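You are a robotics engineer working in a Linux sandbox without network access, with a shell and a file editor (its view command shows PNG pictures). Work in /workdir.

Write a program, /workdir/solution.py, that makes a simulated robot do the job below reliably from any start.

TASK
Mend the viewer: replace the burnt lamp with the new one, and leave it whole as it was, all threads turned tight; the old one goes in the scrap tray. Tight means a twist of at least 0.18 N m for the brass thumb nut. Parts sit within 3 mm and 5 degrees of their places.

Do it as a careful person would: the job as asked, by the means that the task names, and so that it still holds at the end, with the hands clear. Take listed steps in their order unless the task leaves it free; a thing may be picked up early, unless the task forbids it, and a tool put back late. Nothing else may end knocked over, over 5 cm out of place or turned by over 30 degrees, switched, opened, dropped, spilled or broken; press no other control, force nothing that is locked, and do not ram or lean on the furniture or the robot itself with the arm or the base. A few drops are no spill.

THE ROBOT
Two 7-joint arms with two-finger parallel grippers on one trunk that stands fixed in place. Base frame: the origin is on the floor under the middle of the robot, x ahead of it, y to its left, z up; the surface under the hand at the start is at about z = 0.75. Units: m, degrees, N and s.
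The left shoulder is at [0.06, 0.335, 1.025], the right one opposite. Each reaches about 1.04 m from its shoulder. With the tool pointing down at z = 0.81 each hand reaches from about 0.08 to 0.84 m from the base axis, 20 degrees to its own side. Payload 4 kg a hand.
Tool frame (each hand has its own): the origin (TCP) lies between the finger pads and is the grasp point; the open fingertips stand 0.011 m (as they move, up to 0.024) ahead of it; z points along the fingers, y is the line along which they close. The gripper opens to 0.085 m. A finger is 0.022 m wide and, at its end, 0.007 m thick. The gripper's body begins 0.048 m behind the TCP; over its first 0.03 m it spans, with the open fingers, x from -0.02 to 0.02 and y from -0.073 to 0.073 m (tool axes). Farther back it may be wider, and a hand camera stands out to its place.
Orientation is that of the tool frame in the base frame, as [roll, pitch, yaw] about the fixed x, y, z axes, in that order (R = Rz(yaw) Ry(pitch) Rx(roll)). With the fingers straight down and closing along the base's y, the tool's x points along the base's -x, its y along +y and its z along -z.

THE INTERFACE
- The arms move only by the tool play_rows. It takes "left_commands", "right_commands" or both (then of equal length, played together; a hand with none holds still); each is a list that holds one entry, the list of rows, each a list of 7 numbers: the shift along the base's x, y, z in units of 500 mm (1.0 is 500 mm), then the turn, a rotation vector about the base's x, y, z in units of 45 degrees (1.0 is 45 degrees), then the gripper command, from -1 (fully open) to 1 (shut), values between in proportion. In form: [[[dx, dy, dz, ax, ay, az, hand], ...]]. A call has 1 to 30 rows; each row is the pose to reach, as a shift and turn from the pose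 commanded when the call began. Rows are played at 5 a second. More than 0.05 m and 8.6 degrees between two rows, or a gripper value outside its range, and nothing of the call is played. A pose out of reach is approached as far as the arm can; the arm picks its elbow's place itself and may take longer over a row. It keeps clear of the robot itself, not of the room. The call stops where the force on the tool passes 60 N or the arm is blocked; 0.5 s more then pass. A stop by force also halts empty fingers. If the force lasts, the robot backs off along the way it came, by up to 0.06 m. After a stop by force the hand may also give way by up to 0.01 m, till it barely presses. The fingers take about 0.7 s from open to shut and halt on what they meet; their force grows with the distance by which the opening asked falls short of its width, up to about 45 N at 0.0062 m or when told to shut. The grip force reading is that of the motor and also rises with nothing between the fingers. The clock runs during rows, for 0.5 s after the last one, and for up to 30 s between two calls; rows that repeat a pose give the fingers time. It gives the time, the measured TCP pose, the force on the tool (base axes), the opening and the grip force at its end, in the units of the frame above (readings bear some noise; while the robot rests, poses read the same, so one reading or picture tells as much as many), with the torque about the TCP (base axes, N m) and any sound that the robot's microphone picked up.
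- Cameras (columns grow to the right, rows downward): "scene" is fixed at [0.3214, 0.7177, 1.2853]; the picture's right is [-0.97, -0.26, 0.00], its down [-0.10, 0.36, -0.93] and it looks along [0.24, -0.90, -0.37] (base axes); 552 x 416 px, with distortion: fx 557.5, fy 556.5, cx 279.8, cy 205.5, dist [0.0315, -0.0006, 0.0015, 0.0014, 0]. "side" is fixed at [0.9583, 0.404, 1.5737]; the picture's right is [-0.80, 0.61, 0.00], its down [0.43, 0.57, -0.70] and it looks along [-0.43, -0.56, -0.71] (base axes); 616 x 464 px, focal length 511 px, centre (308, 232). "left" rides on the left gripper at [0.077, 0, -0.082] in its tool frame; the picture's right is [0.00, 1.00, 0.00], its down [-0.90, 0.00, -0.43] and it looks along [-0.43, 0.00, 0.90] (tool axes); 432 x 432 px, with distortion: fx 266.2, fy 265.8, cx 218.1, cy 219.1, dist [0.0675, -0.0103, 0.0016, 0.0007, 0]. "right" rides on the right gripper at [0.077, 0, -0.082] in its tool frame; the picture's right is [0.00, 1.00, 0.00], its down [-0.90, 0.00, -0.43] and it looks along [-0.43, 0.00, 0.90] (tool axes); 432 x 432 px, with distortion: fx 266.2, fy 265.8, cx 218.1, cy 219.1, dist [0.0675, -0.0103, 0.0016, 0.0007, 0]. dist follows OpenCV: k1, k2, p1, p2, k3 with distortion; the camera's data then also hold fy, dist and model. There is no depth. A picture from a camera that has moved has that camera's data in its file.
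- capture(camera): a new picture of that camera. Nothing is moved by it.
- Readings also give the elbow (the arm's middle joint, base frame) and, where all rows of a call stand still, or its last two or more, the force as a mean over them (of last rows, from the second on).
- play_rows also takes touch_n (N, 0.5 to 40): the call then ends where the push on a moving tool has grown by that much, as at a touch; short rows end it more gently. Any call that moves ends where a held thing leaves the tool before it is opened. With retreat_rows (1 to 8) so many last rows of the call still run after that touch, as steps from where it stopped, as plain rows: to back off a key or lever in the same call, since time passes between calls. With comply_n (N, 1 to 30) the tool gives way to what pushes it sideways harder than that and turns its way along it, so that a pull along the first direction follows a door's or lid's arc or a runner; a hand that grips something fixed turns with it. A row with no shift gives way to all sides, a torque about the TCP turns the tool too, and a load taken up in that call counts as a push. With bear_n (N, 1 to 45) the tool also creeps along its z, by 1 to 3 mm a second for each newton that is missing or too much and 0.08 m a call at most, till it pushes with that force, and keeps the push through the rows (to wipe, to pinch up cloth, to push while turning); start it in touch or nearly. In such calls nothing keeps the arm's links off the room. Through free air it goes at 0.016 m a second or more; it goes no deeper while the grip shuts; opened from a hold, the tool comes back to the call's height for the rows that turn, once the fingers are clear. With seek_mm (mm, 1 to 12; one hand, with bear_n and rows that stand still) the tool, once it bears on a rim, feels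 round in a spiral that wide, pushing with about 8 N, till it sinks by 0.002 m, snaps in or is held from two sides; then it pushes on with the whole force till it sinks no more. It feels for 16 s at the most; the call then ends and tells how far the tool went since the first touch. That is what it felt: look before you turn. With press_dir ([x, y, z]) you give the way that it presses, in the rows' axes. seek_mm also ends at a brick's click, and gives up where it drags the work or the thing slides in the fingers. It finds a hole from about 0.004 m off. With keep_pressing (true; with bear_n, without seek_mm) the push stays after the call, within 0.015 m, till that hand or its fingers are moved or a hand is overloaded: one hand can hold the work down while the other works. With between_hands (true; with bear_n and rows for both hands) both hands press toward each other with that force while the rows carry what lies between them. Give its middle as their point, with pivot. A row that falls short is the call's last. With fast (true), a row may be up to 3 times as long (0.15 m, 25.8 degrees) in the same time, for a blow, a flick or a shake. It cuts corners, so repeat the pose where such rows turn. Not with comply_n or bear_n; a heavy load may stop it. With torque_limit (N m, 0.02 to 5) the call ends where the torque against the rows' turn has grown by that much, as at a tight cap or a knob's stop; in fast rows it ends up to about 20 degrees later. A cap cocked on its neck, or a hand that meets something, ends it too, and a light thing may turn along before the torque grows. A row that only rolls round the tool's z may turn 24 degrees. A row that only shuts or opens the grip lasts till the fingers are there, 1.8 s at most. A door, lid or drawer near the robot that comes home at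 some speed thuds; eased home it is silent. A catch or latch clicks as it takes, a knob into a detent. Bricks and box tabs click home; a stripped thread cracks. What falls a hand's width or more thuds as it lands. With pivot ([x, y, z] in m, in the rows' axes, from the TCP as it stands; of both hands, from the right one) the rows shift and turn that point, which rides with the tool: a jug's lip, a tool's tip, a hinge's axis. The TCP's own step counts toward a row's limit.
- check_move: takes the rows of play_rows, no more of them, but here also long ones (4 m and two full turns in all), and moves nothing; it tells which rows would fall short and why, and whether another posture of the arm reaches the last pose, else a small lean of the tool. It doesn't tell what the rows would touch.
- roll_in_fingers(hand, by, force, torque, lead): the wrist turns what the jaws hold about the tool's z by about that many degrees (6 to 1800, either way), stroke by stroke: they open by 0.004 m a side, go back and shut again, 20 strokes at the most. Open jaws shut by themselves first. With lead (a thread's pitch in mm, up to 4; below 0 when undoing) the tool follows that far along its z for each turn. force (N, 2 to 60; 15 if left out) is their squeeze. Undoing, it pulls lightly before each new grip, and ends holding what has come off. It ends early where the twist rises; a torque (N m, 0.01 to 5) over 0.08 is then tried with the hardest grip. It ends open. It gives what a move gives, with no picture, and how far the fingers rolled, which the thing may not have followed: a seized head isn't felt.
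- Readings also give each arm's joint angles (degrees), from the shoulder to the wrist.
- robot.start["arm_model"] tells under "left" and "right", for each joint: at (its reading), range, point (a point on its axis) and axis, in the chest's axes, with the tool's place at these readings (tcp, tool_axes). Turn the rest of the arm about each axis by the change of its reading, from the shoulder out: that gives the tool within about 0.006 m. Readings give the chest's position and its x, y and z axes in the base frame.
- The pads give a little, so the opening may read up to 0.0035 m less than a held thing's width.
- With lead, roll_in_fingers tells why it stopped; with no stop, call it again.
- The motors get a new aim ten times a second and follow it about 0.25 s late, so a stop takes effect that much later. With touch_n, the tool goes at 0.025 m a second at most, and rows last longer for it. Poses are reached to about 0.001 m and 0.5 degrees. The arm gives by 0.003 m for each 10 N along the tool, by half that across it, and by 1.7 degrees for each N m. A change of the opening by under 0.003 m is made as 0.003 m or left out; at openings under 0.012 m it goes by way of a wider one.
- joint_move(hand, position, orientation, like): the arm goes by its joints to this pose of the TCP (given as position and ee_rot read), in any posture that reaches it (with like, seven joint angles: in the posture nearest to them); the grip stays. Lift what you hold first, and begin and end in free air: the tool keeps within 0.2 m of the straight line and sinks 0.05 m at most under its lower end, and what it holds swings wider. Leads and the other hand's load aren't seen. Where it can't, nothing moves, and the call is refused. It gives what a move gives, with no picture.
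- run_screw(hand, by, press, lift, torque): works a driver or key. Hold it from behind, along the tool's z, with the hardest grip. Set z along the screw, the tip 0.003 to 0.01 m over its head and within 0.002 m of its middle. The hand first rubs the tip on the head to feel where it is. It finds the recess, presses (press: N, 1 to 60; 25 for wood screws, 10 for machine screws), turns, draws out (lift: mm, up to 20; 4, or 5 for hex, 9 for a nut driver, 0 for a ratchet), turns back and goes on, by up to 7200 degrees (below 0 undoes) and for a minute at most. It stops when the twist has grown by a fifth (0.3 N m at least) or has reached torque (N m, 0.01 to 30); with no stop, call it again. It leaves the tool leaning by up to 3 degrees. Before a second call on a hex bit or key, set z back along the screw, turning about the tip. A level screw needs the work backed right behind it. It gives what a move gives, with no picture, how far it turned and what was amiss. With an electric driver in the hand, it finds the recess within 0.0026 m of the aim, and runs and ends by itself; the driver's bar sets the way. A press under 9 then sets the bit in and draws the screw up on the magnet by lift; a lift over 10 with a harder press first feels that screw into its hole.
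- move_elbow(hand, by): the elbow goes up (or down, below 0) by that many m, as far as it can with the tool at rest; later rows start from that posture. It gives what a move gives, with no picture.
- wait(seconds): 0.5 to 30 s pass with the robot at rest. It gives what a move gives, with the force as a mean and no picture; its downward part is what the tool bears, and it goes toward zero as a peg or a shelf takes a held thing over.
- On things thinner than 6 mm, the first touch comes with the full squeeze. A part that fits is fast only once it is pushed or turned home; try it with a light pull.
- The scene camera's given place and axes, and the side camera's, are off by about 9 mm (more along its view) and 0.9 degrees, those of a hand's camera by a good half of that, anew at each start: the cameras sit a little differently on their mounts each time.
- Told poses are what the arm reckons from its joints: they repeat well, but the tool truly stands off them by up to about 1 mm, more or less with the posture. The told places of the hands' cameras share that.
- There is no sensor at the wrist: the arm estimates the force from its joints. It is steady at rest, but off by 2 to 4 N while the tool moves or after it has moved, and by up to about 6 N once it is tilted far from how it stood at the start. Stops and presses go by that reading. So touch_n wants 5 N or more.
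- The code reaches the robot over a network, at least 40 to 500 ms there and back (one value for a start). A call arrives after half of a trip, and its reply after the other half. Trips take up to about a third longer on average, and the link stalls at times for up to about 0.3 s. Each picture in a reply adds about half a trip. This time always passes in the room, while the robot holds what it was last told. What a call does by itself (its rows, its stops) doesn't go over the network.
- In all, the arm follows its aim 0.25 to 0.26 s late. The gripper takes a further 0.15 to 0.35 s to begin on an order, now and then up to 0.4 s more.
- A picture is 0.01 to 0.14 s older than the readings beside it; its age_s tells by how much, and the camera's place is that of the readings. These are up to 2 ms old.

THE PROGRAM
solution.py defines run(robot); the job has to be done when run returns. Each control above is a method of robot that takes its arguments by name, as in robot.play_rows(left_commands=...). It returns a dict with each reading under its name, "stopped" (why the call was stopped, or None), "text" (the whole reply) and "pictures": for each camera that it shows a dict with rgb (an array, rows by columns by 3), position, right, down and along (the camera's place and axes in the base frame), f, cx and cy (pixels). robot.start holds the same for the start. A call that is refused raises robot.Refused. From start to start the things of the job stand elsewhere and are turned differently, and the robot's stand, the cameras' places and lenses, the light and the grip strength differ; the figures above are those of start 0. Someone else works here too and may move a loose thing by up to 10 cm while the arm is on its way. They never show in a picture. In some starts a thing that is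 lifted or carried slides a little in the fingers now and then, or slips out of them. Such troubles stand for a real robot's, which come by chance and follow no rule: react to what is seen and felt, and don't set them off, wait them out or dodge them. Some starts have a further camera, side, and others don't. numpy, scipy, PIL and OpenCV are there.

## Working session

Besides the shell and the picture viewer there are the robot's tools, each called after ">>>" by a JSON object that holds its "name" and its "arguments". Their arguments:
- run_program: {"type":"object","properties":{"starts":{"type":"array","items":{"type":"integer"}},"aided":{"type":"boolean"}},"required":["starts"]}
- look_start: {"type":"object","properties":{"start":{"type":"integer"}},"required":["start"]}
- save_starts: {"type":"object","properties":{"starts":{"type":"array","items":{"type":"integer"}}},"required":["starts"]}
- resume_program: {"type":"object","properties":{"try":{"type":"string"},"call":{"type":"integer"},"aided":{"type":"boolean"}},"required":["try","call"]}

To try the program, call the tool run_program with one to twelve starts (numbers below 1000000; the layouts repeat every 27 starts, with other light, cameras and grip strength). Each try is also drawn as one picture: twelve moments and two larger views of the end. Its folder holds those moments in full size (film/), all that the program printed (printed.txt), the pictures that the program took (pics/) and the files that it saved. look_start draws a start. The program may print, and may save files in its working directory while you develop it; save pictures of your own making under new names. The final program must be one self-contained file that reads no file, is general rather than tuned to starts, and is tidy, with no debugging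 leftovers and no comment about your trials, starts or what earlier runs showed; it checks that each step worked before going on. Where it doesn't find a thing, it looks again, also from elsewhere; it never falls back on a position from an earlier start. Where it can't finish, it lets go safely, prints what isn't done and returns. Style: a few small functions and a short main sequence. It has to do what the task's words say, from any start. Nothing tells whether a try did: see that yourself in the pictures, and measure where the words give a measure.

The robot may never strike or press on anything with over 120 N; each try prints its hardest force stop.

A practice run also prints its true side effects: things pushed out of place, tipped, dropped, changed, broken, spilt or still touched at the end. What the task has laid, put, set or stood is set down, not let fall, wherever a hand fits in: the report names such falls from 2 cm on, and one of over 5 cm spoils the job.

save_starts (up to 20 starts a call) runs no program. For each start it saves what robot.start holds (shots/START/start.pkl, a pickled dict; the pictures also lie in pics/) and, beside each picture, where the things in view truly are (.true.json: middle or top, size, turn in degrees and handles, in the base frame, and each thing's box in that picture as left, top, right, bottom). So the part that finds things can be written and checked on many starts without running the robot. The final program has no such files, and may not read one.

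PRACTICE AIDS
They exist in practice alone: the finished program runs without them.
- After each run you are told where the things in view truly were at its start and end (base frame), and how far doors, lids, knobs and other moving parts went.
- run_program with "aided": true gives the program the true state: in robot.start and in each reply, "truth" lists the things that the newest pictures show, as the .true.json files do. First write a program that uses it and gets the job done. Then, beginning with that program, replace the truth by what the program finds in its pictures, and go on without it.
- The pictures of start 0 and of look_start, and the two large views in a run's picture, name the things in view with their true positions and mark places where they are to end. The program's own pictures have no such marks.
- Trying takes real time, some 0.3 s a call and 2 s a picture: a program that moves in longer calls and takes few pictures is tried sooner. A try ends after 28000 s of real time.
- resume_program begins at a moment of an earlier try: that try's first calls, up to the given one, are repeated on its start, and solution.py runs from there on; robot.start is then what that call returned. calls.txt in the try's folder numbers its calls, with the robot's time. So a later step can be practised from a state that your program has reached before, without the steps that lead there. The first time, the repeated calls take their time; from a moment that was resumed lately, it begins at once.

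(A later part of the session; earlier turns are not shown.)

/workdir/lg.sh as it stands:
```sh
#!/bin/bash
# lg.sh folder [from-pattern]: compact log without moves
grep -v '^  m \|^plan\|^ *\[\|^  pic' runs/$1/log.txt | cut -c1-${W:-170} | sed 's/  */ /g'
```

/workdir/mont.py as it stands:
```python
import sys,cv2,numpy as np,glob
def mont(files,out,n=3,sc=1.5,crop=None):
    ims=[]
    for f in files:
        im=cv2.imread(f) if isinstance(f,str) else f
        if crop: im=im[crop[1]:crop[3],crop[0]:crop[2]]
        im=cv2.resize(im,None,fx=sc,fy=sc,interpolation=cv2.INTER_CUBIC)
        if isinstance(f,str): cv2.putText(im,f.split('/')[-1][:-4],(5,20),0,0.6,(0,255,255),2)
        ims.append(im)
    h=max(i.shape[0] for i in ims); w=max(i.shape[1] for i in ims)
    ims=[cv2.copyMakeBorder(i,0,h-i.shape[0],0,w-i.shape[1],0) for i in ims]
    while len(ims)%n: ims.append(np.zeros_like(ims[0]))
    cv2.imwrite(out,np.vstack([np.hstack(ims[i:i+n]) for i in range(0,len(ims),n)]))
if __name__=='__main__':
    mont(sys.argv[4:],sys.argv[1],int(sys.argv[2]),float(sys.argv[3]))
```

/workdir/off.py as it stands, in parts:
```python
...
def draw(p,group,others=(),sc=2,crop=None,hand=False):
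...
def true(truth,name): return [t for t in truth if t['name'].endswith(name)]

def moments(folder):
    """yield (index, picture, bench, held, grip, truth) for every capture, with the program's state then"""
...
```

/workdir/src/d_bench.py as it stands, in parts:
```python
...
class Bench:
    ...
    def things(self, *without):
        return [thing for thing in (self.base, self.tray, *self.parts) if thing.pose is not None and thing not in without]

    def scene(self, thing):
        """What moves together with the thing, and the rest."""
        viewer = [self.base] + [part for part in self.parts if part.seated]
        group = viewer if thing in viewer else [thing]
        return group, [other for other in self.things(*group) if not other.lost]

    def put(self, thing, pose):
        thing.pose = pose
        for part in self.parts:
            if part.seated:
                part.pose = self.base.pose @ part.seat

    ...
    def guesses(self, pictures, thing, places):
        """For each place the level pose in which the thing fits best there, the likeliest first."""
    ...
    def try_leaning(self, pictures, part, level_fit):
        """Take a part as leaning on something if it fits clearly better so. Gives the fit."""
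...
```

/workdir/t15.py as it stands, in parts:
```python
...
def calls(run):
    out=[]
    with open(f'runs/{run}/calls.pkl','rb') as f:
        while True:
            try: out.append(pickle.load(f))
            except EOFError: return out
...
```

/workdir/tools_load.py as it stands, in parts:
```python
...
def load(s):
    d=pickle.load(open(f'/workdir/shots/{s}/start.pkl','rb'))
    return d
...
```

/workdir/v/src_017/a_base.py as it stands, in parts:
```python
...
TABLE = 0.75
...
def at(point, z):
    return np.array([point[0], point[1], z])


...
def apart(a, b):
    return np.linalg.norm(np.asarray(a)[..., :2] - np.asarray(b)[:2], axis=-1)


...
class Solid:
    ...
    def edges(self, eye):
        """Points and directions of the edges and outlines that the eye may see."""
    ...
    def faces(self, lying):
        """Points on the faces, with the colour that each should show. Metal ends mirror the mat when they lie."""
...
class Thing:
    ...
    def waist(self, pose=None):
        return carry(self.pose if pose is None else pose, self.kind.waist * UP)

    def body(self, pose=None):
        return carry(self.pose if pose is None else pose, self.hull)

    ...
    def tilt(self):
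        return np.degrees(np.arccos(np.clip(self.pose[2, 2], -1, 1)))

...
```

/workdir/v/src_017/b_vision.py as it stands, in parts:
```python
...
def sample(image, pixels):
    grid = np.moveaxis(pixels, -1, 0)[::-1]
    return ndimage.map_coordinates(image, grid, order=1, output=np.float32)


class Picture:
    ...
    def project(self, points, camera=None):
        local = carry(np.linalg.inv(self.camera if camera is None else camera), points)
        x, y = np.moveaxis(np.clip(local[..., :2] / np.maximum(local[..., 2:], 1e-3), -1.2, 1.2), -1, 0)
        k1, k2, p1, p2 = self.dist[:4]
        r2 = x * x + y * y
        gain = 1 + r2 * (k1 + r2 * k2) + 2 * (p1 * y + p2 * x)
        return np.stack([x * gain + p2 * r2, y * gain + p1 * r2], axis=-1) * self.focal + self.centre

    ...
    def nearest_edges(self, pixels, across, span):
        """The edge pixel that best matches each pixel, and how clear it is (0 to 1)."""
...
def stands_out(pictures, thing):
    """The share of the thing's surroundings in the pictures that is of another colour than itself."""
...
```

>>> {"name": "run_program", "arguments": {"starts": [108,109,110,111,112,113,114,115,116,117], "aided": true}}

```text
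start 108: the program ran to its end; ended at 1237 s after 654 calls; force stops 0; side effects: none; picture: runs/019_start108/film.png
truly, at the start (base frame, m): viewer base middle [0.482, -0.01, 0.821], turned -60.0 degrees; lamp middle [0.593, -0.215, 0.763], turned 90.0 degrees; white diffuser middle [0.482, -0.01, 0.79], turned -60.0 degrees; stage plate middle [0.482, -0.01, 0.814], turned -60.0 degrees; camera bridge middle [0.482, -0.01, 0.901], turned -60.0 degrees; black spacer sleeve middle [0.447, 0.051, 0.845], turned -60.0 degrees; black spacer sleeve middle [0.517, -0.07, 0.845], turned -60.0 degrees; brass thumb nut middle [0.447, 0.051, 0.889], turned -60.0 degrees; brass thumb nut middle [0.518, -0.07, 0.889], turned -60.0 degrees; scrap tray top [0.73, -0.007, 0.753], turned -44.0 degrees
truly, at the end (base frame, m): viewer base middle [0.482, -0.01, 0.821], turned -60.0 degrees; lamp middle [0.482, -0.009, 0.785], turned 5.0 degrees; white diffuser middle [0.482, -0.009, 0.79], turned 68.0 degrees; stage plate middle [0.482, -0.01, 0.814], turned -59.0 degrees; camera bridge middle [0.481, -0.01, 0.901], turned -60.0 degrees; black spacer sleeve middle [0.446, 0.05, 0.845], turned -59.0 degrees; black spacer sleeve middle [0.517, -0.07, 0.845], turned -59.0 degrees; brass thumb nut middle [0.446, 0.051, 0.889], turned -21.0 degrees; brass thumb nut middle [0.517, -0.07, 0.89], turned 22.0 degrees; burnt lamp middle [0.731, -0.007, 0.766], turned 57.0 degrees; scrap tray top [0.73, -0.007, 0.753], turned -44.0 degrees; scrap tray middle [0.73, -0.007, 0.77], turned 136.0 degrees
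Starting over: the part slipped out of the fingers.
Starting over: the part slipped out of the fingers.

start 109: the program ran to its end; ended at 1154 s after 569 calls; force stops 0; side effects: none; picture: runs/019_start109/film.png
truly, at the start (base frame, m): viewer base middle [0.728, 0.144, 0.821], turned -102.0 degrees; lamp middle [0.489, 0.106, 0.763], turned 128.0 degrees; white diffuser middle [0.728, 0.144, 0.79], turned -102.0 degrees; stage plate middle [0.728, 0.144, 0.814], turned -102.0 degrees; camera bridge middle [0.728, 0.144, 0.901], turned -102.0 degrees; black spacer sleeve middle [0.742, 0.213, 0.845], turned -102.0 degrees; black spacer sleeve middle [0.713, 0.076, 0.845], turned -102.0 degrees; brass thumb nut middle [0.742, 0.213, 0.889], turned -102.0 degrees; brass thumb nut middle [0.713, 0.076, 0.889], turned -102.0 degrees; scrap tray top [0.66, -0.135, 0.753], turned -133.0 degrees
truly, at the end (base frame, m): viewer base middle [0.728, 0.145, 0.821], turned -102.0 degrees; lamp middle [0.728, 0.145, 0.785], turned -164.0 degrees; white diffuser middle [0.728, 0.144, 0.79], turned -102.0 degrees; stage plate middle [0.728, 0.144, 0.814], turned -102.0 degrees; camera bridge middle [0.728, 0.145, 0.901], turned -102.0 degrees; black spacer sleeve middle [0.742, 0.213, 0.845], turned -112.0 degrees; black spacer sleeve middle [0.713, 0.076, 0.845], turned -101.0 degrees; brass thumb nut middle [0.742, 0.213, 0.889], turned 148.0 degrees; brass thumb nut middle [0.713, 0.076, 0.889], turned -71.0 degrees; burnt lamp middle [0.66, -0.136, 0.766], turned -94.0 degrees; scrap tray top [0.66, -0.135, 0.753], turned -133.0 degrees; leaflet middle [1.014, 0.066, 0.883], turned -94.0 degrees; yellow catch cup middle [0.705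, 0.485, 0.771], turned -90.0 degrees; red catch cup middle [0.795, 0.485, 0.771], turned -90.0 degrees; green catch cup middle [0.615, 0.485, 0.771], turned -90.0 degrees

start 110: the program ran to its end; ended at 1901 s after 873 calls; force stops 0; side effects: none; picture: runs/019_start110/film.png
truly, at the start (base frame, m): viewer base middle [0.642, 0.112, 0.821], turned -43.0 degrees; lamp middle [0.671, -0.107, 0.763], turned -168.0 degrees; white diffuser middle [0.642, 0.112, 0.79], turned -43.0 degrees; stage plate middle [0.642, 0.112, 0.814], turned -43.0 degrees; camera bridge middle [0.642, 0.112, 0.901], turned -43.0 degrees; black spacer sleeve middle [0.59, 0.16, 0.845], turned -43.0 degrees; black spacer sleeve middle [0.693, 0.064, 0.845], turned -43.0 degrees; brass thumb nut middle [0.59, 0.16, 0.889], turned -43.0 degrees; brass thumb nut middle [0.693, 0.064, 0.889], turned -43.0 degrees; scrap tray top [0.57, -0.215, 0.753], turned 90.0 degrees; scrap tray middle [0.57, -0.215, 0.77], turned -90.0 degrees
truly, at the end (base frame, m): viewer base middle [0.642, 0.112, 0.821], turned -43.0 degrees; lamp middle [0.642, 0.112, 0.785], turned -37.0 degrees; white diffuser middle [0.642, 0.111, 0.79], turned -44.0 degrees; stage plate middle [0.642, 0.112, 0.817], turned -43.0 degrees; camera bridge middle [0.642, 0.112, 0.897], turned -43.0 degrees; black spacer sleeve middle [0.59, 0.16, 0.841], turned -39.0 degrees; black spacer sleeve middle [0.598, -0.138, 0.76], turned -47.0 degrees; brass thumb nut middle [0.59, 0.16, 0.886], turned 67.0 degrees; brass thumb nut middle [0.693, 0.064, 0.889], turned -140.0 degrees; burnt lamp middle [0.569, -0.21, 0.768], turned -92.0 degrees; scrap tray top [0.57, -0.215, 0.753], turned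 90.0 degrees; green catch cup middle [0.565, 0.485, 0.771], turned -90.0 degrees
Starting over: the part slipped out of the fingers.
Starting over: the part slipped out of the fingers.
Starting over: the sleeve is not where it should be.
Starting over: there is no room to take the sleeve.
Starting over: the part slipped out of the fingers.
Starting over: the sleeve is not where it should be.
Starting over: the part slipped out of the fingers.

start 111: the program ran to its end; ended at 1361 s after 709 calls; force stops 0; side effects: none; picture: runs/019_start111/film.png
truly, at the start (base frame, m): viewer base middle [0.561, 0.024, 0.821], turned -165.0 degrees; lamp middle [0.643, 0.178, 0.763], turned 99.0 degrees; white diffuser middle [0.561, 0.024, 0.79], turned -165.0 degrees; stage plate middle [0.561, 0.024, 0.814], turned -165.0 degrees; camera bridge middle [0.561, 0.024, 0.901], turned -165.0 degrees; black spacer sleeve middle [0.628, 0.042, 0.845], turned -165.0 degrees; black spacer sleeve middle [0.493, 0.006, 0.845], turned -165.0 degrees; brass thumb nut middle [0.628, 0.042, 0.889], turned -165.0 degrees; brass thumb nut middle [0.493, 0.006, 0.889], turned -165.0 degrees; scrap tray top [0.52, -0.215, 0.753], turned 90.0 degrees; scrap tray middle [0.52, -0.215, 0.77], turned -90.0 degrees
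truly, at the end (base frame, m): viewer base middle [0.561, 0.024, 0.821], turned -165.0 degrees; lamp middle [0.561, 0.023, 0.785], turned 120.0 degrees; white diffuser middle [0.561, 0.023, 0.79], turned -165.0 degrees; stage plate middle [0.561, 0.024, 0.814], turned -165.0 degrees; camera bridge middle [0.561, 0.024, 0.901], turned -165.0 degrees; black spacer sleeve middle [0.628, 0.042, 0.845], turned -165.0 degrees; black spacer sleeve middle [0.493, 0.006, 0.845], turned -167.0 degrees; brass thumb nut middle [0.628, 0.042, 0.889], turned -74.0 degrees; brass thumb nut middle [0.493, 0.005, 0.889], turned -171.0 degrees; burnt lamp middle [0.52, -0.213, 0.768], turned 25.0 degrees; scrap tray top [0.52, -0.215, 0.753], turned 90.0 degrees; leaflet middle [0.858, -0.081, 0.883], turned -73.0 degrees; scrap tray middle [0.52, -0.215, 0.77], turned -90.0 degrees
Starting over: the part slipped out of the fingers.
Starting over: the part slipped out of the fingers.
Starting over: the fingers met something on the way to the burnt lamp.
Starting over: the fingers missed the burnt lamp.
Starting over: the fingers missed the burnt lamp.
Starting over: the fingers missed the burnt lamp.
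Starting over: the fingers missed the burnt lamp.
Starting over: the fingers missed the burnt lamp.
Starting over: the part slipped out of the fingers.

start 112: the program ran to its end; ended at 1798 s after 791 calls; force stops 0; side effects: none; picture: runs/019_start112/film.png
truly, at the start (base frame, m): viewer base middle [0.664, -0.02, 0.821], turned -171.0 degrees; lamp middle [0.76, 0.163, 0.763], turned 111.0 degrees; white diffuser middle [0.664, -0.02, 0.79], turned -171.0 degrees; stage plate middle [0.664, -0.02, 0.814], turned -171.0 degrees; camera bridge middle [0.664, -0.02, 0.901], turned -171.0 degrees; black spacer sleeve middle [0.733, -0.01, 0.845], turned -171.0 degrees; black spacer sleeve middle [0.594, -0.031, 0.845], turned -171.0 degrees; brass thumb nut middle [0.733, -0.01, 0.889], turned -171.0 degrees; brass thumb nut middle [0.594, -0.031, 0.889], turned -171.0 degrees; scrap tray top [0.57, -0.265, 0.753], turned 90.0 degrees; scrap tray middle [0.57, -0.265, 0.77], turned -90.0 degrees
truly, at the end (base frame, m): viewer base middle [0.664, -0.021, 0.821], turned -171.0 degrees; lamp middle [0.663, -0.021, 0.785], turned 114.0 degrees; white diffuser middle [0.664, -0.021, 0.79], turned -171.0 degrees; stage plate middle [0.664, -0.021, 0.814], turned -171.0 degrees; camera bridge middle [0.663, -0.021, 0.901], turned -171.0 degrees; black spacer sleeve middle [0.732, -0.01, 0.845], turned -159.0 degrees; black spacer sleeve middle [0.595, -0.031, 0.845], turned -172.0 degrees; brass thumb nut middle [0.733, -0.01, 0.889], turned 13.0 degrees; brass thumb nut middle [0.594, -0.032, 0.889], turned 102.0 degrees; burnt lamp middle [0.569, -0.266, 0.766], turned -85.0 degrees; scrap tray top [0.57, -0.265, 0.753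], turned 90.0 degrees; leaflet middle [0.931, 0.053, 0.883], turned -87.0 degrees; scrap tray middle [0.57, -0.265, 0.77], turned -90.0 degrees
Starting over: the part slipped out of the fingers.
Starting over: the part slipped out of the fingers.
Starting over: the part slipped out of the fingers.
Starting over: the fingers missed the nut.

start 113: the program ran to its end; ended at 1401 s after 637 calls; force stops 0; side effects: none; picture: runs/019_start113/film.png
truly, at the start (base frame, m): viewer base middle [0.672, -0.025, 0.821], turned -109.0 degrees; lamp middle [0.548, -0.014, 0.763], turned -68.0 degrees; white diffuser middle [0.672, -0.025, 0.79], turned -109.0 degrees; stage plate middle [0.672, -0.025, 0.814], turned -109.0 degrees; camera bridge middle [0.672, -0.025, 0.901], turned -109.0 degrees; black spacer sleeve middle [0.695, 0.042, 0.845], turned -109.0 degrees; black spacer sleeve middle [0.65, -0.091, 0.845], turned -109.0 degrees; brass thumb nut middle [0.695, 0.042, 0.889], turned -109.0 degrees; brass thumb nut middle [0.65, -0.091, 0.889], turned -109.0 degrees; scrap tray top [0.523, -0.156, 0.753], turned -87.0 degrees
truly, at the end (base frame, m): viewer base middle [0.672, -0.025, 0.821], turned -109.0 degrees; lamp middle [0.672, -0.024, 0.785], turned 13.0 degrees; white diffuser middle [0.672, -0.025, 0.79], turned -108.0 degrees; stage plate middle [0.672, -0.025, 0.814], turned -109.0 degrees; camera bridge middle [0.467, 0.085, 0.781], turned -120.0 degrees; black spacer sleeve middle [0.682, 0.061, 0.782], turned 163.0 degrees; black spacer sleeve middle [0.649, -0.092, 0.845], turned -43.0 degrees; brass thumb nut middle [0.586, 0.31, 0.757], turned -170.0 degrees; brass thumb nut middle [0.571, 0.086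, 0.757], turned -76.0 degrees; burnt lamp middle [0.523, -0.157, 0.766], turned -110.0 degrees; scrap tray top [0.523, -0.156, 0.753], turned -87.0 degrees; leaflet middle [0.864, -0.093, 0.883], turned -88.0 degrees; scrap tray middle [0.523, -0.156, 0.77], turned 93.0 degrees
Starting over: the part slipped out of the fingers.
Starting over: the part slipped out of the fingers.
Starting over: the part slipped out of the fingers.
Starting over: the part slipped out of the fingers.
Starting over: the part slipped out of the fingers.
Starting over: there is no room to take the sleeve.
Starting over: there is no room to take the sleeve.
Starting over: there is no room to take the sleeve.
Starting over: there is no room to take the sleeve.
Starting over: there is no room to take the sleeve.
Starting over: there is no room to take the sleeve.
Starting over: there is no room to take the sleeve.
Starting over: there is no room to take the sleeve.
Starting over: there is no room to take the sleeve.
Starting over: there is no room to take the sleeve.
Starting over: there is no room to take the sleeve.
Starting over: there is no room to take the sleeve.
Starting over: there is no room to take the sleeve.
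Starting over: there is no room to take the sleeve.
Starting over: there is no room to take the sleeve.
Starting over: there is no room to take the sleeve.
Starting over: there is no room to take the sleeve.
Starting over: there is no room to take the sleeve.
Starting over: there is no room to take the sleeve.
Stopped, because the sleeve could not be set into its place. Not done: sleeve into its place, bridge into its place, nut into its place, nut into its place, nut tight, nut tight

start 114: the program ran to its end; ended at 15 s after 7 calls; force stops 0; side effects: none; picture: runs/019_start114/film.png
truly, at the start (base frame, m): viewer base middle [0.583, 0.149, 0.821], turned -81.0 degrees; lamp middle [0.426, 0.11, 0.763], turned -47.0 degrees; white diffuser middle [0.583, 0.149, 0.79], turned -81.0 degrees; stage plate middle [0.583, 0.149, 0.814], turned -81.0 degrees; camera bridge middle [0.583, 0.149, 0.901], turned -81.0 degrees; black spacer sleeve middle [0.572, 0.219, 0.845], turned -81.0 degrees; black spacer sleeve middle [0.593, 0.08, 0.845], turned -81.0 degrees; brass thumb nut middle [0.572, 0.219, 0.889], turned -81.0 degrees; brass thumb nut middle [0.593, 0.08, 0.889], turned -81.0 degrees; scrap tray top [0.602, -0.117, 0.753], turned 82.0 degrees; scrap tray middle [0.602, -0.117, 0.77], turned -98.0 degrees
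truly, at the end (base frame, m): viewer base middle [0.583, 0.149, 0.821], turned -81.0 degrees; lamp middle [0.426, 0.11, 0.763], turned -47.0 degrees; white diffuser middle [0.583, 0.149, 0.79], turned -81.0 degrees; stage plate middle [0.583, 0.149, 0.814], turned -81.0 degrees; camera bridge middle [0.583, 0.149, 0.901], turned -81.0 degrees; black spacer sleeve middle [0.572, 0.219, 0.845], turned -81.0 degrees; black spacer sleeve middle [0.593, 0.08, 0.845], turned -81.0 degrees; brass thumb nut middle [0.572, 0.219, 0.889], turned -81.0 degrees; brass thumb nut middle [0.593, 0.08, 0.889], turned -81.0 degrees; scrap tray top [0.602, -0.117, 0.753], turned 82.0 degrees; scrap tray middle [0.602, -0.117, 0.77], turned -98.0 degrees; leaflet middle [0.867, -0.088, 0.883], turned -85.0 degrees
Stopped, because the arm was stopped. Not done: nut aside, nut aside, bridge aside, sleeve aside, sleeve aside, plate aside, diffuser aside, burnt lamp into the tray, new lamp into its place, diffuser into its place, plate into its place, sleeve into its place, sleeve into its place, bridge into its place, nut into its place, nut into its place, nut tight, nut tight
While withdrawing: the arm was stopped.

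start 115: the program ran to its end; ended at 1179 s after 567 calls; force stops 0; side effects: none; picture: runs/019_start115/film.png
truly, at the start (base frame, m): viewer base middle [0.552, 0.067, 0.821], turned -81.0 degrees; lamp middle [0.741, 0.07, 0.763], turned 169.0 degrees; white diffuser middle [0.552, 0.067, 0.79], turned -81.0 degrees; stage plate middle [0.552, 0.067, 0.814], turned -81.0 degrees; camera bridge middle [0.552, 0.067, 0.901], turned -81.0 degrees; black spacer sleeve middle [0.541, 0.136, 0.845], turned -81.0 degrees; black spacer sleeve middle [0.564, -0.002, 0.845], turned -81.0 degrees; brass thumb nut middle [0.541, 0.136, 0.889], turned -81.0 degrees; brass thumb nut middle [0.564, -0.002, 0.889], turned -81.0 degrees; scrap tray top [0.52, -0.215, 0.753], turned 90.0 degrees
truly, at the end (base frame, m): viewer base middle [0.552, 0.067, 0.821], turned -81.0 degrees; lamp middle [0.552, 0.068, 0.785], turned -77.0 degrees; white diffuser middle [0.552, 0.068, 0.79], turned -80.0 degrees; stage plate middle [0.552, 0.068, 0.814], turned -81.0 degrees; camera bridge middle [0.552, 0.068, 0.901], turned -81.0 degrees; black spacer sleeve middle [0.541, 0.137, 0.845], turned -81.0 degrees; black spacer sleeve middle [0.563, -0.001, 0.845], turned -81.0 degrees; brass thumb nut middle [0.541, 0.136, 0.889], turned 55.0 degrees; brass thumb nut middle [0.563, -0.002, 0.89], turned -12.0 degrees; burnt lamp middle [0.521, -0.215, 0.766], turned -88.0 degrees; scrap tray top [0.52, -0.215, 0.753], turned 90.0 degrees; leaflet middle [0.892, 0.104, 0.883], turned -93.0 degrees

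start 116: the program ran to its end; ended at 1338 s after 618 calls; force stops 0; side effects: none; picture: runs/019_start116/film.png
truly, at the start (base frame, m): viewer base middle [0.705, 0.09, 0.821], turned -123.0 degrees; lamp middle [0.48, 0.126, 0.763], turned -12.0 degrees; white diffuser middle [0.705, 0.09, 0.79], turned -123.0 degrees; stage plate middle [0.705, 0.09, 0.814], turned -123.0 degrees; camera bridge middle [0.705, 0.09, 0.901], turned -123.0 degrees; black spacer sleeve middle [0.743, 0.149, 0.845], turned -123.0 degrees; black spacer sleeve middle [0.666, 0.031, 0.845], turned -123.0 degrees; brass thumb nut middle [0.743, 0.149, 0.889], turned -123.0 degrees; brass thumb nut middle [0.666, 0.031, 0.889], turned -123.0 degrees; scrap tray top [0.5, -0.007, 0.753], turned -30.0 degrees; scrap tray middle [0.5, -0.007, 0.77], turned 150.0 degrees
truly, at the end (base frame, m): viewer base middle [0.705, 0.09, 0.821], turned -123.0 degrees; lamp middle [0.704, 0.09, 0.785], turned 112.0 degrees; white diffuser middle [0.704, 0.089, 0.79], turned -123.0 degrees; stage plate middle [0.704, 0.091, 0.814], turned -123.0 degrees; camera bridge middle [0.704, 0.09, 0.901], turned -123.0 degrees; black spacer sleeve middle [0.743, 0.148, 0.845], turned -134.0 degrees; black spacer sleeve middle [0.666, 0.032, 0.845], turned -122.0 degrees; brass thumb nut middle [0.743, 0.149, 0.889], turned -48.0 degrees; brass thumb nut middle [0.666, 0.031, 0.89], turned 0.0 degrees; burnt lamp middle [0.501, -0.008, 0.766], turned -125.0 degrees; scrap tray top [0.5, -0.007, 0.753], turned -30.0 degrees; leaflet middle [0.918, 0.05, 0.883], turned -87.0 degrees; scrap tray middle [0.5, -0.007, 0.77], turned 150.0 degrees
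Starting over: the part slipped out of the fingers.
Starting over: the part slipped out of the fingers.
Starting over: the part slipped out of the fingers.

start 117: the program ran to its end; ended at 1398 s after 601 calls; force stops 0; side effects: none; picture: runs/019_start117/film.png
truly, at the start (base frame, m): viewer base middle [0.627, 0.128, 0.821], turned -45.0 degrees; lamp middle [0.575, 0.295, 0.763], turned 22.0 degrees; white diffuser middle [0.627, 0.128, 0.79], turned -45.0 degrees; stage plate middle [0.627, 0.128, 0.814], turned -45.0 degrees; camera bridge middle [0.627, 0.128, 0.901], turned -45.0 degrees; black spacer sleeve middle [0.577, 0.177, 0.845], turned -45.0 degrees; black spacer sleeve middle [0.677, 0.079, 0.845], turned -45.0 degrees; brass thumb nut middle [0.577, 0.177, 0.889], turned -45.0 degrees; brass thumb nut middle [0.677, 0.079, 0.889], turned -45.0 degrees; scrap tray top [0.598, -0.134, 0.753], turned -134.0 degrees; scrap tray middle [0.598, -0.134, 0.77], turned 46.0 degrees
truly, at the end (base frame, m): viewer base middle [0.627, 0.128, 0.821], turned -45.0 degrees; lamp middle [0.627, 0.128, 0.785], turned 152.0 degrees; white diffuser middle [0.627, 0.127, 0.79], turned 97.0 degrees; stage plate middle [0.627, 0.128, 0.814], turned -45.0 degrees; camera bridge middle [0.627, 0.128, 0.901], turned -45.0 degrees; black spacer sleeve middle [0.577, 0.177, 0.845], turned -42.0 degrees; black spacer sleeve middle [0.676, 0.078, 0.845], turned -43.0 degrees; brass thumb nut middle [0.577, 0.177, 0.889], turned -66.0 degrees; brass thumb nut middle [0.677, 0.079, 0.89], turned 10.0 degrees; burnt lamp middle [0.599, -0.134, 0.766], turned -50.0 degrees; scrap tray top [0.598, -0.134, 0.753], turned -134.0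 degrees; leaflet middle [0.897, 0.05, 0.883], turned -76.0 degrees; scrap tray middle [0.598, -0.134, 0.77], turned 46.0 degrees; green catch cup middle [0.565, 0.485, 0.771], turned -90.0 degrees; yellow catch cup middle [0.655, 0.485, 0.771], turned -90.0 degrees
Starting over: the fingers missed the new lamp.
Starting over: the part slipped out of the fingers.
```

```bash
cd /workdir; grep -h 'AFTER\|TIGHTENED' runs/019_*/log.txt | cut -c1-190 | sed 's/the twist at the wrist/rose/g'; echo; cut -c1-330 runs/019_start114/log.txt | head -14
```

```text
TIGHTENED by 276 lean 0
TIGHTENED by 89 lean 0
AFTER lean 0 advance [24. -1.  2.  4.] [(1.0, 'rose'), (1.0, 'rose'), (1.0, 'rose')] grip 0.0
AFTER lean 0 advance [0. 0. 0. 0.] [(0.0, 'rose'), (0.0, 'rose'), (60.0, 'None')] grip 0.0
TIGHTENED by 246 lean 0
TIGHTENED by 96 lean 0
AFTER lean 0 advance [12.  3.  3.  4.] [(0.0, 'rose'), (1.0, 'rose'), (60.0, 'None')] grip 0.0
AFTER lean 0 advance [0. 0. 0. 0.] [(2.0, 'rose'), (1.0, 'rose'), (60.0, 'None')] grip 0.1
TIGHTENED by 98 lean 0
TIGHTENED by 145 lean 0
AFTER lean 0 advance [ 0. -5.  4.  1.] [(1.0, 'rose'), (2.0, 'rose'), (1.0, 'rose')] grip 0.0
AFTER lean 0 advance [ 0. -4.  2. -1.] [(1.0, 'rose'), (11.0, 'rose'), (23.0, 'rose')] grip 0.1
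TIGHTENED by 266 lean 0
TIGHTENED by 68 lean 0
AFTER lean 0 advance [38.  0.  4.  4.] [(0.0, 'rose'), (22.0, 'rose'), (1.0, 'rose')] grip 0.0
AFTER lean 0 advance [0. 0. 0. 0.] [(2.0, 'rose'), (0.0, 'rose'), (1.0, 'rose')] grip 0.1
TIGHTENED by 254 lean 18
TIGHTENED by 107 lean 0
AFTER lean 0 advance [10.  0.  4.  2.] [(0.0, 'rose'), (21.0, 'rose'), (60.0, 'None')] grip 0.0
AFTER lean 18 advance [0.] [] grip 27.9
TIGHTENED by 280 lean 0
TIGHTENED by 81 lean 0
AFTER lean 0 advance [34.  1.  3.  2.] [(17.0, 'rose'), (1.0, 'rose'), (60.0, 'None')] grip 0.1
AFTER lean 0 advance [0. 0. 0. 0.] [(1.0, 'rose'), (1.0, 'rose'), (60.0, 'None')] grip 0.0
TIGHTENED by 268 lean 0
TIGHTENED by 107 lean 0
AFTER lean 0 advance [2. 1. 2. 5.] [(2.0, 'rose'), (1.0, 'rose'), (60.0, 'None')] grip 0.0
AFTER lean 0 advance [0. 0. 0. 0.] [(0.0, 'rose'), (17.0, 'rose'), (60.0, 'None')] grip 0.1
TIGHTENED by 282 lean 0
TIGHTENED by 71 lean 0
AFTER lean 0 advance [43. -1.  2.  3.] [(2.0, 'rose'), (2.0, 'rose'), (1.0, 'rose')] grip 0.1
AFTER lean 0 advance [ 0.  0. -1.  1.] [(2.0, 'rose'), (1.0, 'rose'), (1.0, 'rose')] grip 0.0

elbow [0.1098, -0.303, 1.442] [0.1098, -0.303, 1.442] bow: [0.1098, -0.303, 1.442]
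right hand out of reach, approached as far as the arm can: row 1
chest position: [-0.0001, -0.0002, 1.0249]
chest axes: [[1.0, 0.0, 0.0], [0.0, 1.0, 0.0], [0.0, 0.0, 1.0]]
  m t9.2 [0.54 0.22 1.08] y173 l12.0 e0.0 err [ 0.5 -0.4 -0. ] r[ 0.1 -0.   0.2] F[-0.8 -1.  -1. ] gap 0.0851  
  pic 0 call 4
  m t12.2 [0.54 0.   1.08] y163 l12.0 e0.0 err [-0.  40.  -0.2] r[-0.4  0.   1.8] F[-0.4 -1.  -0.7] gap 0.0851  left hand out of reach, approached as far as the arm can: row 7 (row 7: joint 1 at its end (1 is at the shoulder); short by 0.013 m and 1.0 degrees)
Traceback (most recent call last):
  File "solution.py", line 1408, in run
    job.survey()
    ~~~~~~~~~~^^
  File "solution.py", line 1115, in survey
    far += self.strip(x)
           ~~~~~~~~~~^^^
```

View /workdir/runs/019_start114/film.png

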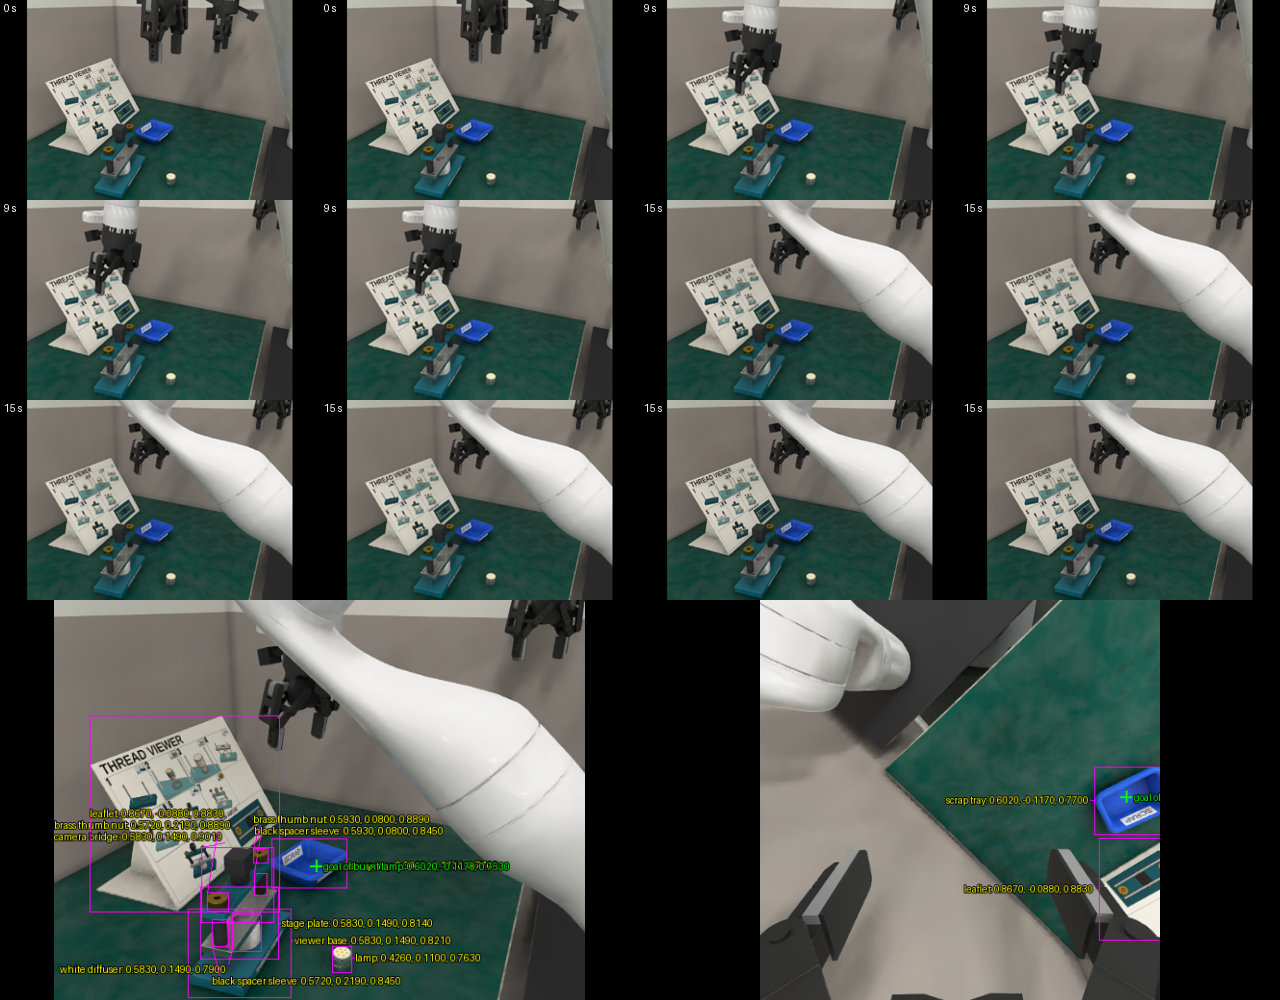

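```bash
cd /workdir && cat > t23.py <<'EOF'
import pickle,glob,numpy as np
for f in sorted(glob.glob('runs/01[4589]*/calls.pkl')):
    out=[]
    with open(f,'rb') as h:
        for i in range(7):
            try: out.append(pickle.load(h))
            except EOFError: break
    js=[(n[:4],np.round(r['left_joint angles']).astype(int).tolist()) for n,kw,r in out if 'left_joint angles' in r]
    if '114' in f or '019' in f or f.endswith('60/calls.pkl'): print(f[5:17],js[0][1],js[3][1],js[4][1],np.round(out[0][2]['left_position'],2),np.round(out[0][2]['left_elbow'],2))
    if '114' in f: print([j['range'] for j in out[0][2]['arm_model']['left']['joints']] if 'joints' in out[0][2]['arm_model']['left'] else out[0][2]['arm_model']['left'])
EOF
python3 t23.py; echo; ./lg.sh 019_start110 | grep -v '^hold\|^FIT held\|^tighten\|^twist' | awk '/INJECT|mishap/{f=1} f' | cut -c1-190 | grep -v 'FIT confirm [a-z ]* 0\.[5-9]' | head -70
```

```text
014_start60/ [-53, 14, -83, 81, 14, 97, 152] [-7, 18, -30, 80, 12, 73, -16] [21, 32, -32, 60, 22, 82, -30] [0.38 0.26 1.17] [0.11 0.41 1.44]
019_start108 [28, 9, -10, 71, 2, 101, 142] [29, 16, 21, 81, -5, 72, -1] [44, 29, 14, 61, -3, 79, -15] [0.36 0.11 1.19] [0.12 0.31 1.44]
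019_start109 [5, 11, -20, 78, 4, 92, 155] [19, 15, 7, 81, -1, 71, -5] [38, 29, 4, 61, 2, 79, -18] [0.42 0.19 1.14] [0.14 0.33 1.44]
019_start110 [2, 4, -13, 78, 1, 98, 165] [20, 16, 8, 81, -1, 72, -5] [39, 29, 4, 60, 2, 79, -18] [0.39 0.25 1.18] [0.09 0.34 1.44]
019_start111 [37, 9, 0, 80, 0, 92, 143] [36, 16, 31, 82, -9, 72, 1] [50, 30, 25, 61, -10, 80, -11] [0.36 0.1  1.14] [0.11 0.3  1.44]
019_start112 [24, 8, -13, 78, 2, 95, 143] [24, 16, 15, 81, -3, 72, -3] [42, 29, 11, 61, -2, 79, -16] [0.36 0.12 1.16] [0.11 0.31 1.44]
019_start113 [32, 5, -1, 78, 0, 98, 147] [33, 16, 27, 82, -7, 72, 0] [48, 29, 21, 61, -8, 79, -12] [0.35 0.14 1.18] [0.09 0.32 1.44]
019_start114 [125, -30, 68, 79, 30, 110, 131] [158, -20, 132, 82, 19, 73, -20] [175, -47, 91, 68, 59, 96, -51] [0.37 0.27 1.2 ] [0.18 0.49 1.39]
{'at': [125.05, -29.73, 68.25, 78.67, 29.46, 110.51, 131.4], 'range': [[-175.0, 175.0], [-126.0, 126.0], [-175.0, 175.0], [2.0, 145.0], [-175.0, 175.0], [-117.0, 117.0], [-175.0, 175.0]], 'point': [[0.06, 0.33, -0.1284], [0.0644, 0.3269, 0.0], [0.1295, 0.4087, 0.1827], [0.1846, 0.4912, 0.3683], [0.309, 0.3421, 0.4444], [0.3745, 0.2677, 0.4815], [0.3744, 0.2675, 0.3141]], 'axis': [[0.0, 0.0, -1.0], [0.8187, -0.5743, 0.0], [0.2848, 0.406, 0.8684], [0.7666, 0.4475, -0.4606], [0.6203, -0.7016, 0.3508], [0.7492, 0.6624, -0.0001], [0.0003, -0.0004, -1.0]], 'slides': [False, False, False, False, False, False, False], 'tcp': [0.3745, 0.2675, 0.172], 'tool_axes': [[-1.0, -0.0015, -0.0003], [-0.0015, 1.0, -0.0004], [0.0003, -0.0004, -1.0]]}
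019_start115 [34, 6, 0, 76, 0, 98, 146] [35, 16, 29, 82, -8, 72, 1] [49, 30, 24, 61, -9, 80, -11] [0.35 0.13 1.18] [0.1  0.31 1.44]
019_start116 [-21, 11, -48, 84, 8, 89, 153] [4, 16, -13, 81, 6, 72, -11] [28, 30, -17, 60, 14, 80, -25] [0.41 0.22 1.12] [0.13 0.36 1.44]
019_start117 [57, -4, 28, 80, 2, 104, 152] [53, 21, 59, 82, -20, 75, 12] [62, 34, 52, 62, -26, 83, -1] [0.32 0.2  1.21] [0.05 0.36 1.44]

INJECT nut [0.6256, -0.0078, 0.8774] 0.0
!! mishap the part slipped out of the fingers
search nut None [(0.91, [0.629, 0.007, 0.75])]
FIT close nut 0.84 [0.6286 0.007 0.75 ] tilt 0.0 moved [0. 0. 0.] err [1.6 1. 0.5] tilt 0 dyaw 0.0
== bridge aside
== sleeve aside
== sleeve aside
INJECT sleeve [0.608, 0.0436, 0.8661] 0.0
!! mishap the part slipped out of the fingers
search sleeve None [(0.47, [0.574, -0.149, 0.76]), (0.39, [0.457, 0.37, 0.76]), (0.25, [0.72, 0.109, 0.76]), (0.19, [0.246, 0.065, 0.76]), (0.16, [0.38, -0.144, 0.76]), (
FIT close sleeve 0.28 [ 0.5806 -0.1542 0.76 ] tilt 90.0 moved [0. 0. 0.] err [0.8 0.9 0. ] tilt 90 dyaw 0.0
FIT close sleeve 0.00 [0.4591 0.3282 0.75 ] tilt 0.0 moved [0. 0. 0.] err [-94.9 49.2 0. ] tilt 0 dyaw 0.0
FIT close sleeve 0.11 [0.6794 0.0688 0.76 ] tilt 90.0 moved [0. 0. 0.] err [105.9 202.1 0. ] tilt 90 dyaw 0.0
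search sleeve 0.54 [(0.38, [0.676, 0.082, 0.76]), (0.3, [0.581, -0.155, 0.76]), (0.16, [0.245, 0.257, 0.76]), (0.09, [0.55, -0.343, 0.76]), (0.04, [0.465, 0.048, 0.76]), 
FIT close sleeve 0.14 [0.7312 0.0586 0.76 ] tilt 90.0 moved [0. 0. 0.] err [108.3 198.2 0. ] tilt 90 dyaw 0.0
FIT close sleeve 0.27 [ 0.5801 -0.1538 0.76 ] tilt 90.0 moved [0. 0. 0.] err [0.6 1. 0. ] tilt 90 dyaw 0.0
home [0.3878 0.2486 1.164 ] 0.0
search sleeve 0.42 [(0.29, [0.601, -0.122, 0.76]), (0.24, [0.726, 0.482, 0.76]), (0.17, [0.221, -0.06, 0.76]), (0.1, [0.307, 0.271, 0.76]), (0.08, [0.219, -0.058, 0.76]),
FIT close sleeve 0.27 [ 0.6176 -0.12 0.76 ] tilt 90.0 moved [0. 0. 0.] err [1.1 1.3 0. ] tilt 90 dyaw 0.0
FIT close sleeve 0.09 [0.676 0.4367 0.76 ] tilt 90.0 moved [0. 0. 0.] err [144.7 168.3 -15. ] tilt 0 dyaw 0.0
FIT close sleeve 0.11 [ 0.2293 -0.0719 0.76 ] tilt 90.0 moved [0. 0. 0.] err [-362.8 90.4 0. ] tilt 90 dyaw 0.0
search sleeve 0.64 [(0.35, [0.48, -0.457, 0.76]), (0.32, [0.884, -0.143, 0.76]), (0.31, [0.618, -0.121, 0.76]), (0.13, [0.214, 0.052, 0.76]), (0.11, [0.242, 0.005, 0.75])
FIT close sleeve 0.29 [ 0.5337 -0.4887 0.8383] tilt 124.8 moved [21.1 44.1 78.3] err [ -64.3 -330.1 64. ] tilt 90 dyaw 0.0
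FIT close sleeve 0.17 [ 0.869 -0.1871 0.75 ] tilt 0.0 moved [0. 0. 0.] err [271. -49.1 15. ] tilt 90 dyaw 0.0
FIT close sleeve 0.30 [ 0.5805 -0.154 0.76 ] tilt 90.0 moved [0. 0. 0.] err [1. 0.9 0. ] tilt 90 dyaw 0.0
== sleeve aside
FIT confirm sleeve 0.20 [ 0.5796 -0.1535 0.76 ] tilt 90.0 moved [-0.9 0.4 0. ] err [0.3 1. 0. ] tilt 90 dyaw 0.0
!! mishap the sleeve is not where it should be
search sleeve None [(0.61, [0.686, 0.091, 0.76]), (0.53, [0.884, -0.18, 0.75]), (0.42, [0.547, 0.061, 0.76]), (0.29, [0.611, -0.13, 0.75]), (0.11, [0.777, 0.061, 0.76]), 
FIT close sleeve 0.67 [0.6689 0.0738 0.76 ] tilt 90.0 moved [0. 0. 0.] err [ 88.9 194.6 0. ] tilt 90 dyaw 0.0
== sleeve None
shove sleeve None
!! mishap there is no room to take the sleeve
search sleeve None [(0.42, [0.618, -0.121, 0.76]), (0.41, [0.563, 0.313, 0.76]), (0.29, [0.457, -0.153, 0.76]), (0.26, [0.842, -0.018, 0.76]), (0.09, [0.242, -0.103, 0.76
FIT close sleeve 0.25 [ 0.5804 -0.1539 0.76 ] tilt 90.0 moved [0. 0. 0.] err [0.8 1. 0. ] tilt 90 dyaw 0.0
FIT close sleeve 0.00 [0.5506 0.2932 0.76 ] tilt 90.0 moved [0. 0. 0.] err [ 2.2 38.6 -15. ] tilt 0 dyaw 0.0
FIT close sleeve 0.00 [ 0.4148 -0.186 0.75 ] tilt 0.0 moved [0. 0. 0.] err [-183.2 -48. 15. ] tilt 90 dyaw 0.0
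search sleeve 0.54 [(0.35, [0.703, 0.088, 0.76]), (0.29, [0.581, -0.155, 0.76]), (0.14, [0.24, 0.252, 0.76]), (0.1, [0.565, -0.348, 0.76]), (0.06, [0.409, 0.323, 0.76]), 
FIT close sleeve 0.29 [0.6934 0.0999 0.76 ] tilt 90.0 moved [0. 0. 0.] err [114.1 221.2 0. ] tilt 90 dyaw 0.0
FIT close sleeve 0.24 [ 0.5803 -0.1539 0.76 ] tilt 90.0 moved [0. 0. 0.] err [0.8 0.9 0. ] tilt 90 dyaw 0.0
search sleeve 0.42 [(0.27, [0.632, -0.161, 0.76]), (0.16, [0.223, -0.065, 0.76]), (0.08, [0.349, 0.269, 0.75]), (0.07, [0.218, -0.061, 0.76]), (0.05, [0.187, 0.179, 0.76]
FIT close sleeve 0.24 [ 0.5802 -0.1538 0.76 ] tilt 90.0 moved [0. 0. 0.] err [0.8 0.9 0. ] tilt 90 dyaw 0.0
FIT close sleeve 0.13 [ 0.2351 -0.0545 0.76 ] tilt 90.0 moved [0. 0. 0.] err [-362.8 108.5 0. ] tilt 90 dyaw 0.0
search sleeve 0.64 [(0.51, [0.556, 0.279, 0.75]), (0.41, [0.511, 0.446, 0.76]), (0.36, [0.886, -0.143, 0.76]), (0.29, [0.581, -0.155, 0.76]), (0.1, [0.566, -0.347, 0.76])
FIT close sleeve 0.72 [0.5554 0.2803 0.75 ] tilt 0.0 moved [0. 0. 0.] err [1.4 1.3 0. ] tilt 0 dyaw 0.0
== sleeve aside
== plate aside
== diffuser aside
== burnt lamp into the tray
INJECT burnt lamp [0.6375, 0.0966, 0.9083] 0.0
!! mishap the part slipped out of the fingers
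search burnt lamp None [(0.73, [0.656, 0.075, 0.765]), (0.46, [0.563, 0.476, 0.765]), (0.33, [0.615, -0.146, 0.765]), (0.28, [0.846, -0.123, 0.765]), (0.16, [0.238, 0.019
FIT close burnt lamp 0.56 [0.6565 0.0764 0.787 ] tilt 90.0 moved [0. 0. 0.] err [0.6 0.7 0. ] tilt 90 dyaw 0.0
== burnt lamp into the tray
FIT confirm burnt lamp 0.42 [ 0.5572 -0.2106 0.768 ] tilt 89.9 moved [1.3 1.2 0. ] err [ 1.2 -1.1 0. ] tilt 90 dyaw 0.0
== new lamp into its place
== diffuser into its place
== plate into its place
== sleeve into its place
== sleeve into its place
FIT confirm sleeve 0.00 [0.5546 0.2764 0.75 ] tilt 0.0 moved [-1. -3.6 0. ] err [-138.4 212.4 -70. ] tilt 0 dyaw 0.0
!! mishap the sleeve is not where it should be
search sleeve None [(0.37, [0.381, 0.045, 0.76]), (0.22, [0.249, 0.115, 0.76]), (0.14, [0.246, 0.306, 0.76]), (0.13, [0.246, 0.306, 0.76]), (0.08, [0.212, 0.443, 0.76]), 
FIT close sleeve 0.01 [0.3783 0.0432 0.76 ] tilt 90.0 moved [0. 0. 0.] err [-244.2 176.2 0. ] tilt 90 dyaw 0.0
FIT close sleeve 0.15 [0.2393 0.0949 0.76 ] tilt 90.0 moved [0. 0. 0.] err [-358.8 257.9 0. ] tilt 90 dyaw 0.0
search sleeve 0.54 [(0.33, [0.695, 0.077, 0.76]), (0.28, [0.617, -0.121, 0.76]), (0.23, [0.368, 0.445, 0.76]), (0.15, [0.245, 0.208, 0.76]), (0.11, [0.409, 0.262, 0.76]),
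FIT close sleeve 0.65 [0.6944 0.0652 0.8205] tilt 0.3 moved [-7.2 1.5 0.5] err [1.5 1.1 0.5] tilt 0 dyaw 0.0
== sleeve into its place
INJECT sleeve [0.6186, 0.1356, 0.959] 0.0
!! mishap the part slipped out of the fingers
```

```bash
cd /workdir && grep -n -B7 'FIT close sleeve 0.28 \|FIT close sleeve 0.67 ' runs/019_start110/log.txt | grep 'pic\|FIT' | cut -c1-100; cat > t24.py <<'EOF'
from off import *
import sys
# t24.py run name k0 : three close pictures, fit from the true place, parts of the score
run,name,k0=sys.argv[1],sys.argv[2],int(sys.argv[3]); n=int(sys.argv[4]) if len(sys.argv)>4 else 3
ms=list(moments('runs/'+run)); got=[ms[k0+i][2]() for i in range(n)]; b=got[0][1]; ps=[g[0] for g in got]
for p in ps: p.mount=b.mount
part=[t for t in b.things() if t.name==name and t.lost][0]
ts=[t for p in ps for t in true(p.truth,name.split()[-1]) if 'centre' in t]; t=min(ts,key=lambda t:apart(t['centre'],part.waist())); print(t)
sc,pose=b.guesses(ps,part,[at(t['centre'],TABLE)])[0]; b.put(part,pose); sc2=b.try_leaning(ps,part,sc); print(sc,sc2,part.tilt(),part.body().mean(0))
g,o=b.scene(part)
for p in ps:
    pts,ac=p.edges(g,o); px=p.project(pts); f,c=p.nearest_edges(px,ac,1.5); e=c*np.exp(-0.5*np.sum((f-px)**2,1)/1.5**2)
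    print(len(e),round(float(e.mean()),2),{k:(len(v),round(float(sample(p.masks[k],p.project(v)).mean()),2)) for k,v in p.faces(g,o).items() if len(v)},round(stands_out([p],part),2))
ims=[draw(p,g,o,3,300) for p in ps]
for p in ps:
    c=p.project(part.body().mean(0)[None])[0]; ims.append(cv2.resize(cv2.getRectSubPix(np.dstack([p.masks[m]*255 for m in ('black','mat','pale')]),(100,100),tuple(map(float,c))),(300,300),interpolation=cv2.INTER_NEAREST))
mont(ims,'v/a.png',n,1.0)
EOF
```

```text
231-  pic 34 call 179
233-  pic 35 call 181
235-  pic 36 call 183
236:FIT close sleeve 0.28 [ 0.5806 -0.1542  0.76  ] tilt 90.0 moved [0. 0. 0.] err [0.8 0.9 0. ] til
341-  pic 77 call 269
343-  pic 78 call 271
345-  pic 79 call 273
346:FIT close sleeve 0.67 [0.6689 0.0738 0.76  ] tilt 90.0 moved [0. 0. 0.] err [ 88.9 194.6   0. ] 
```

```bash
cd /workdir && python3 t24.py 019_start110 sleeve 34
```

```text
{'name': 'black spacer sleeve', 'centre': [0.598, -0.138, 0.76], 'size': [0.02, 0.02, 0.05], 'yaw': -47.0, 'tilt': 90, 'foot_top_z': [0.747, 0.772]}
0.27868217459109285 0.27868217459109285 89.99999999999999 [ 0.5988 -0.1371  0.76  ]
91 0.66 {'black': (46, 0.86)} 1.0
64 0.66 {'black': (39, 0.68)} 1.0
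91 0.31 {'black': (46, 0.09)} 1.0
```

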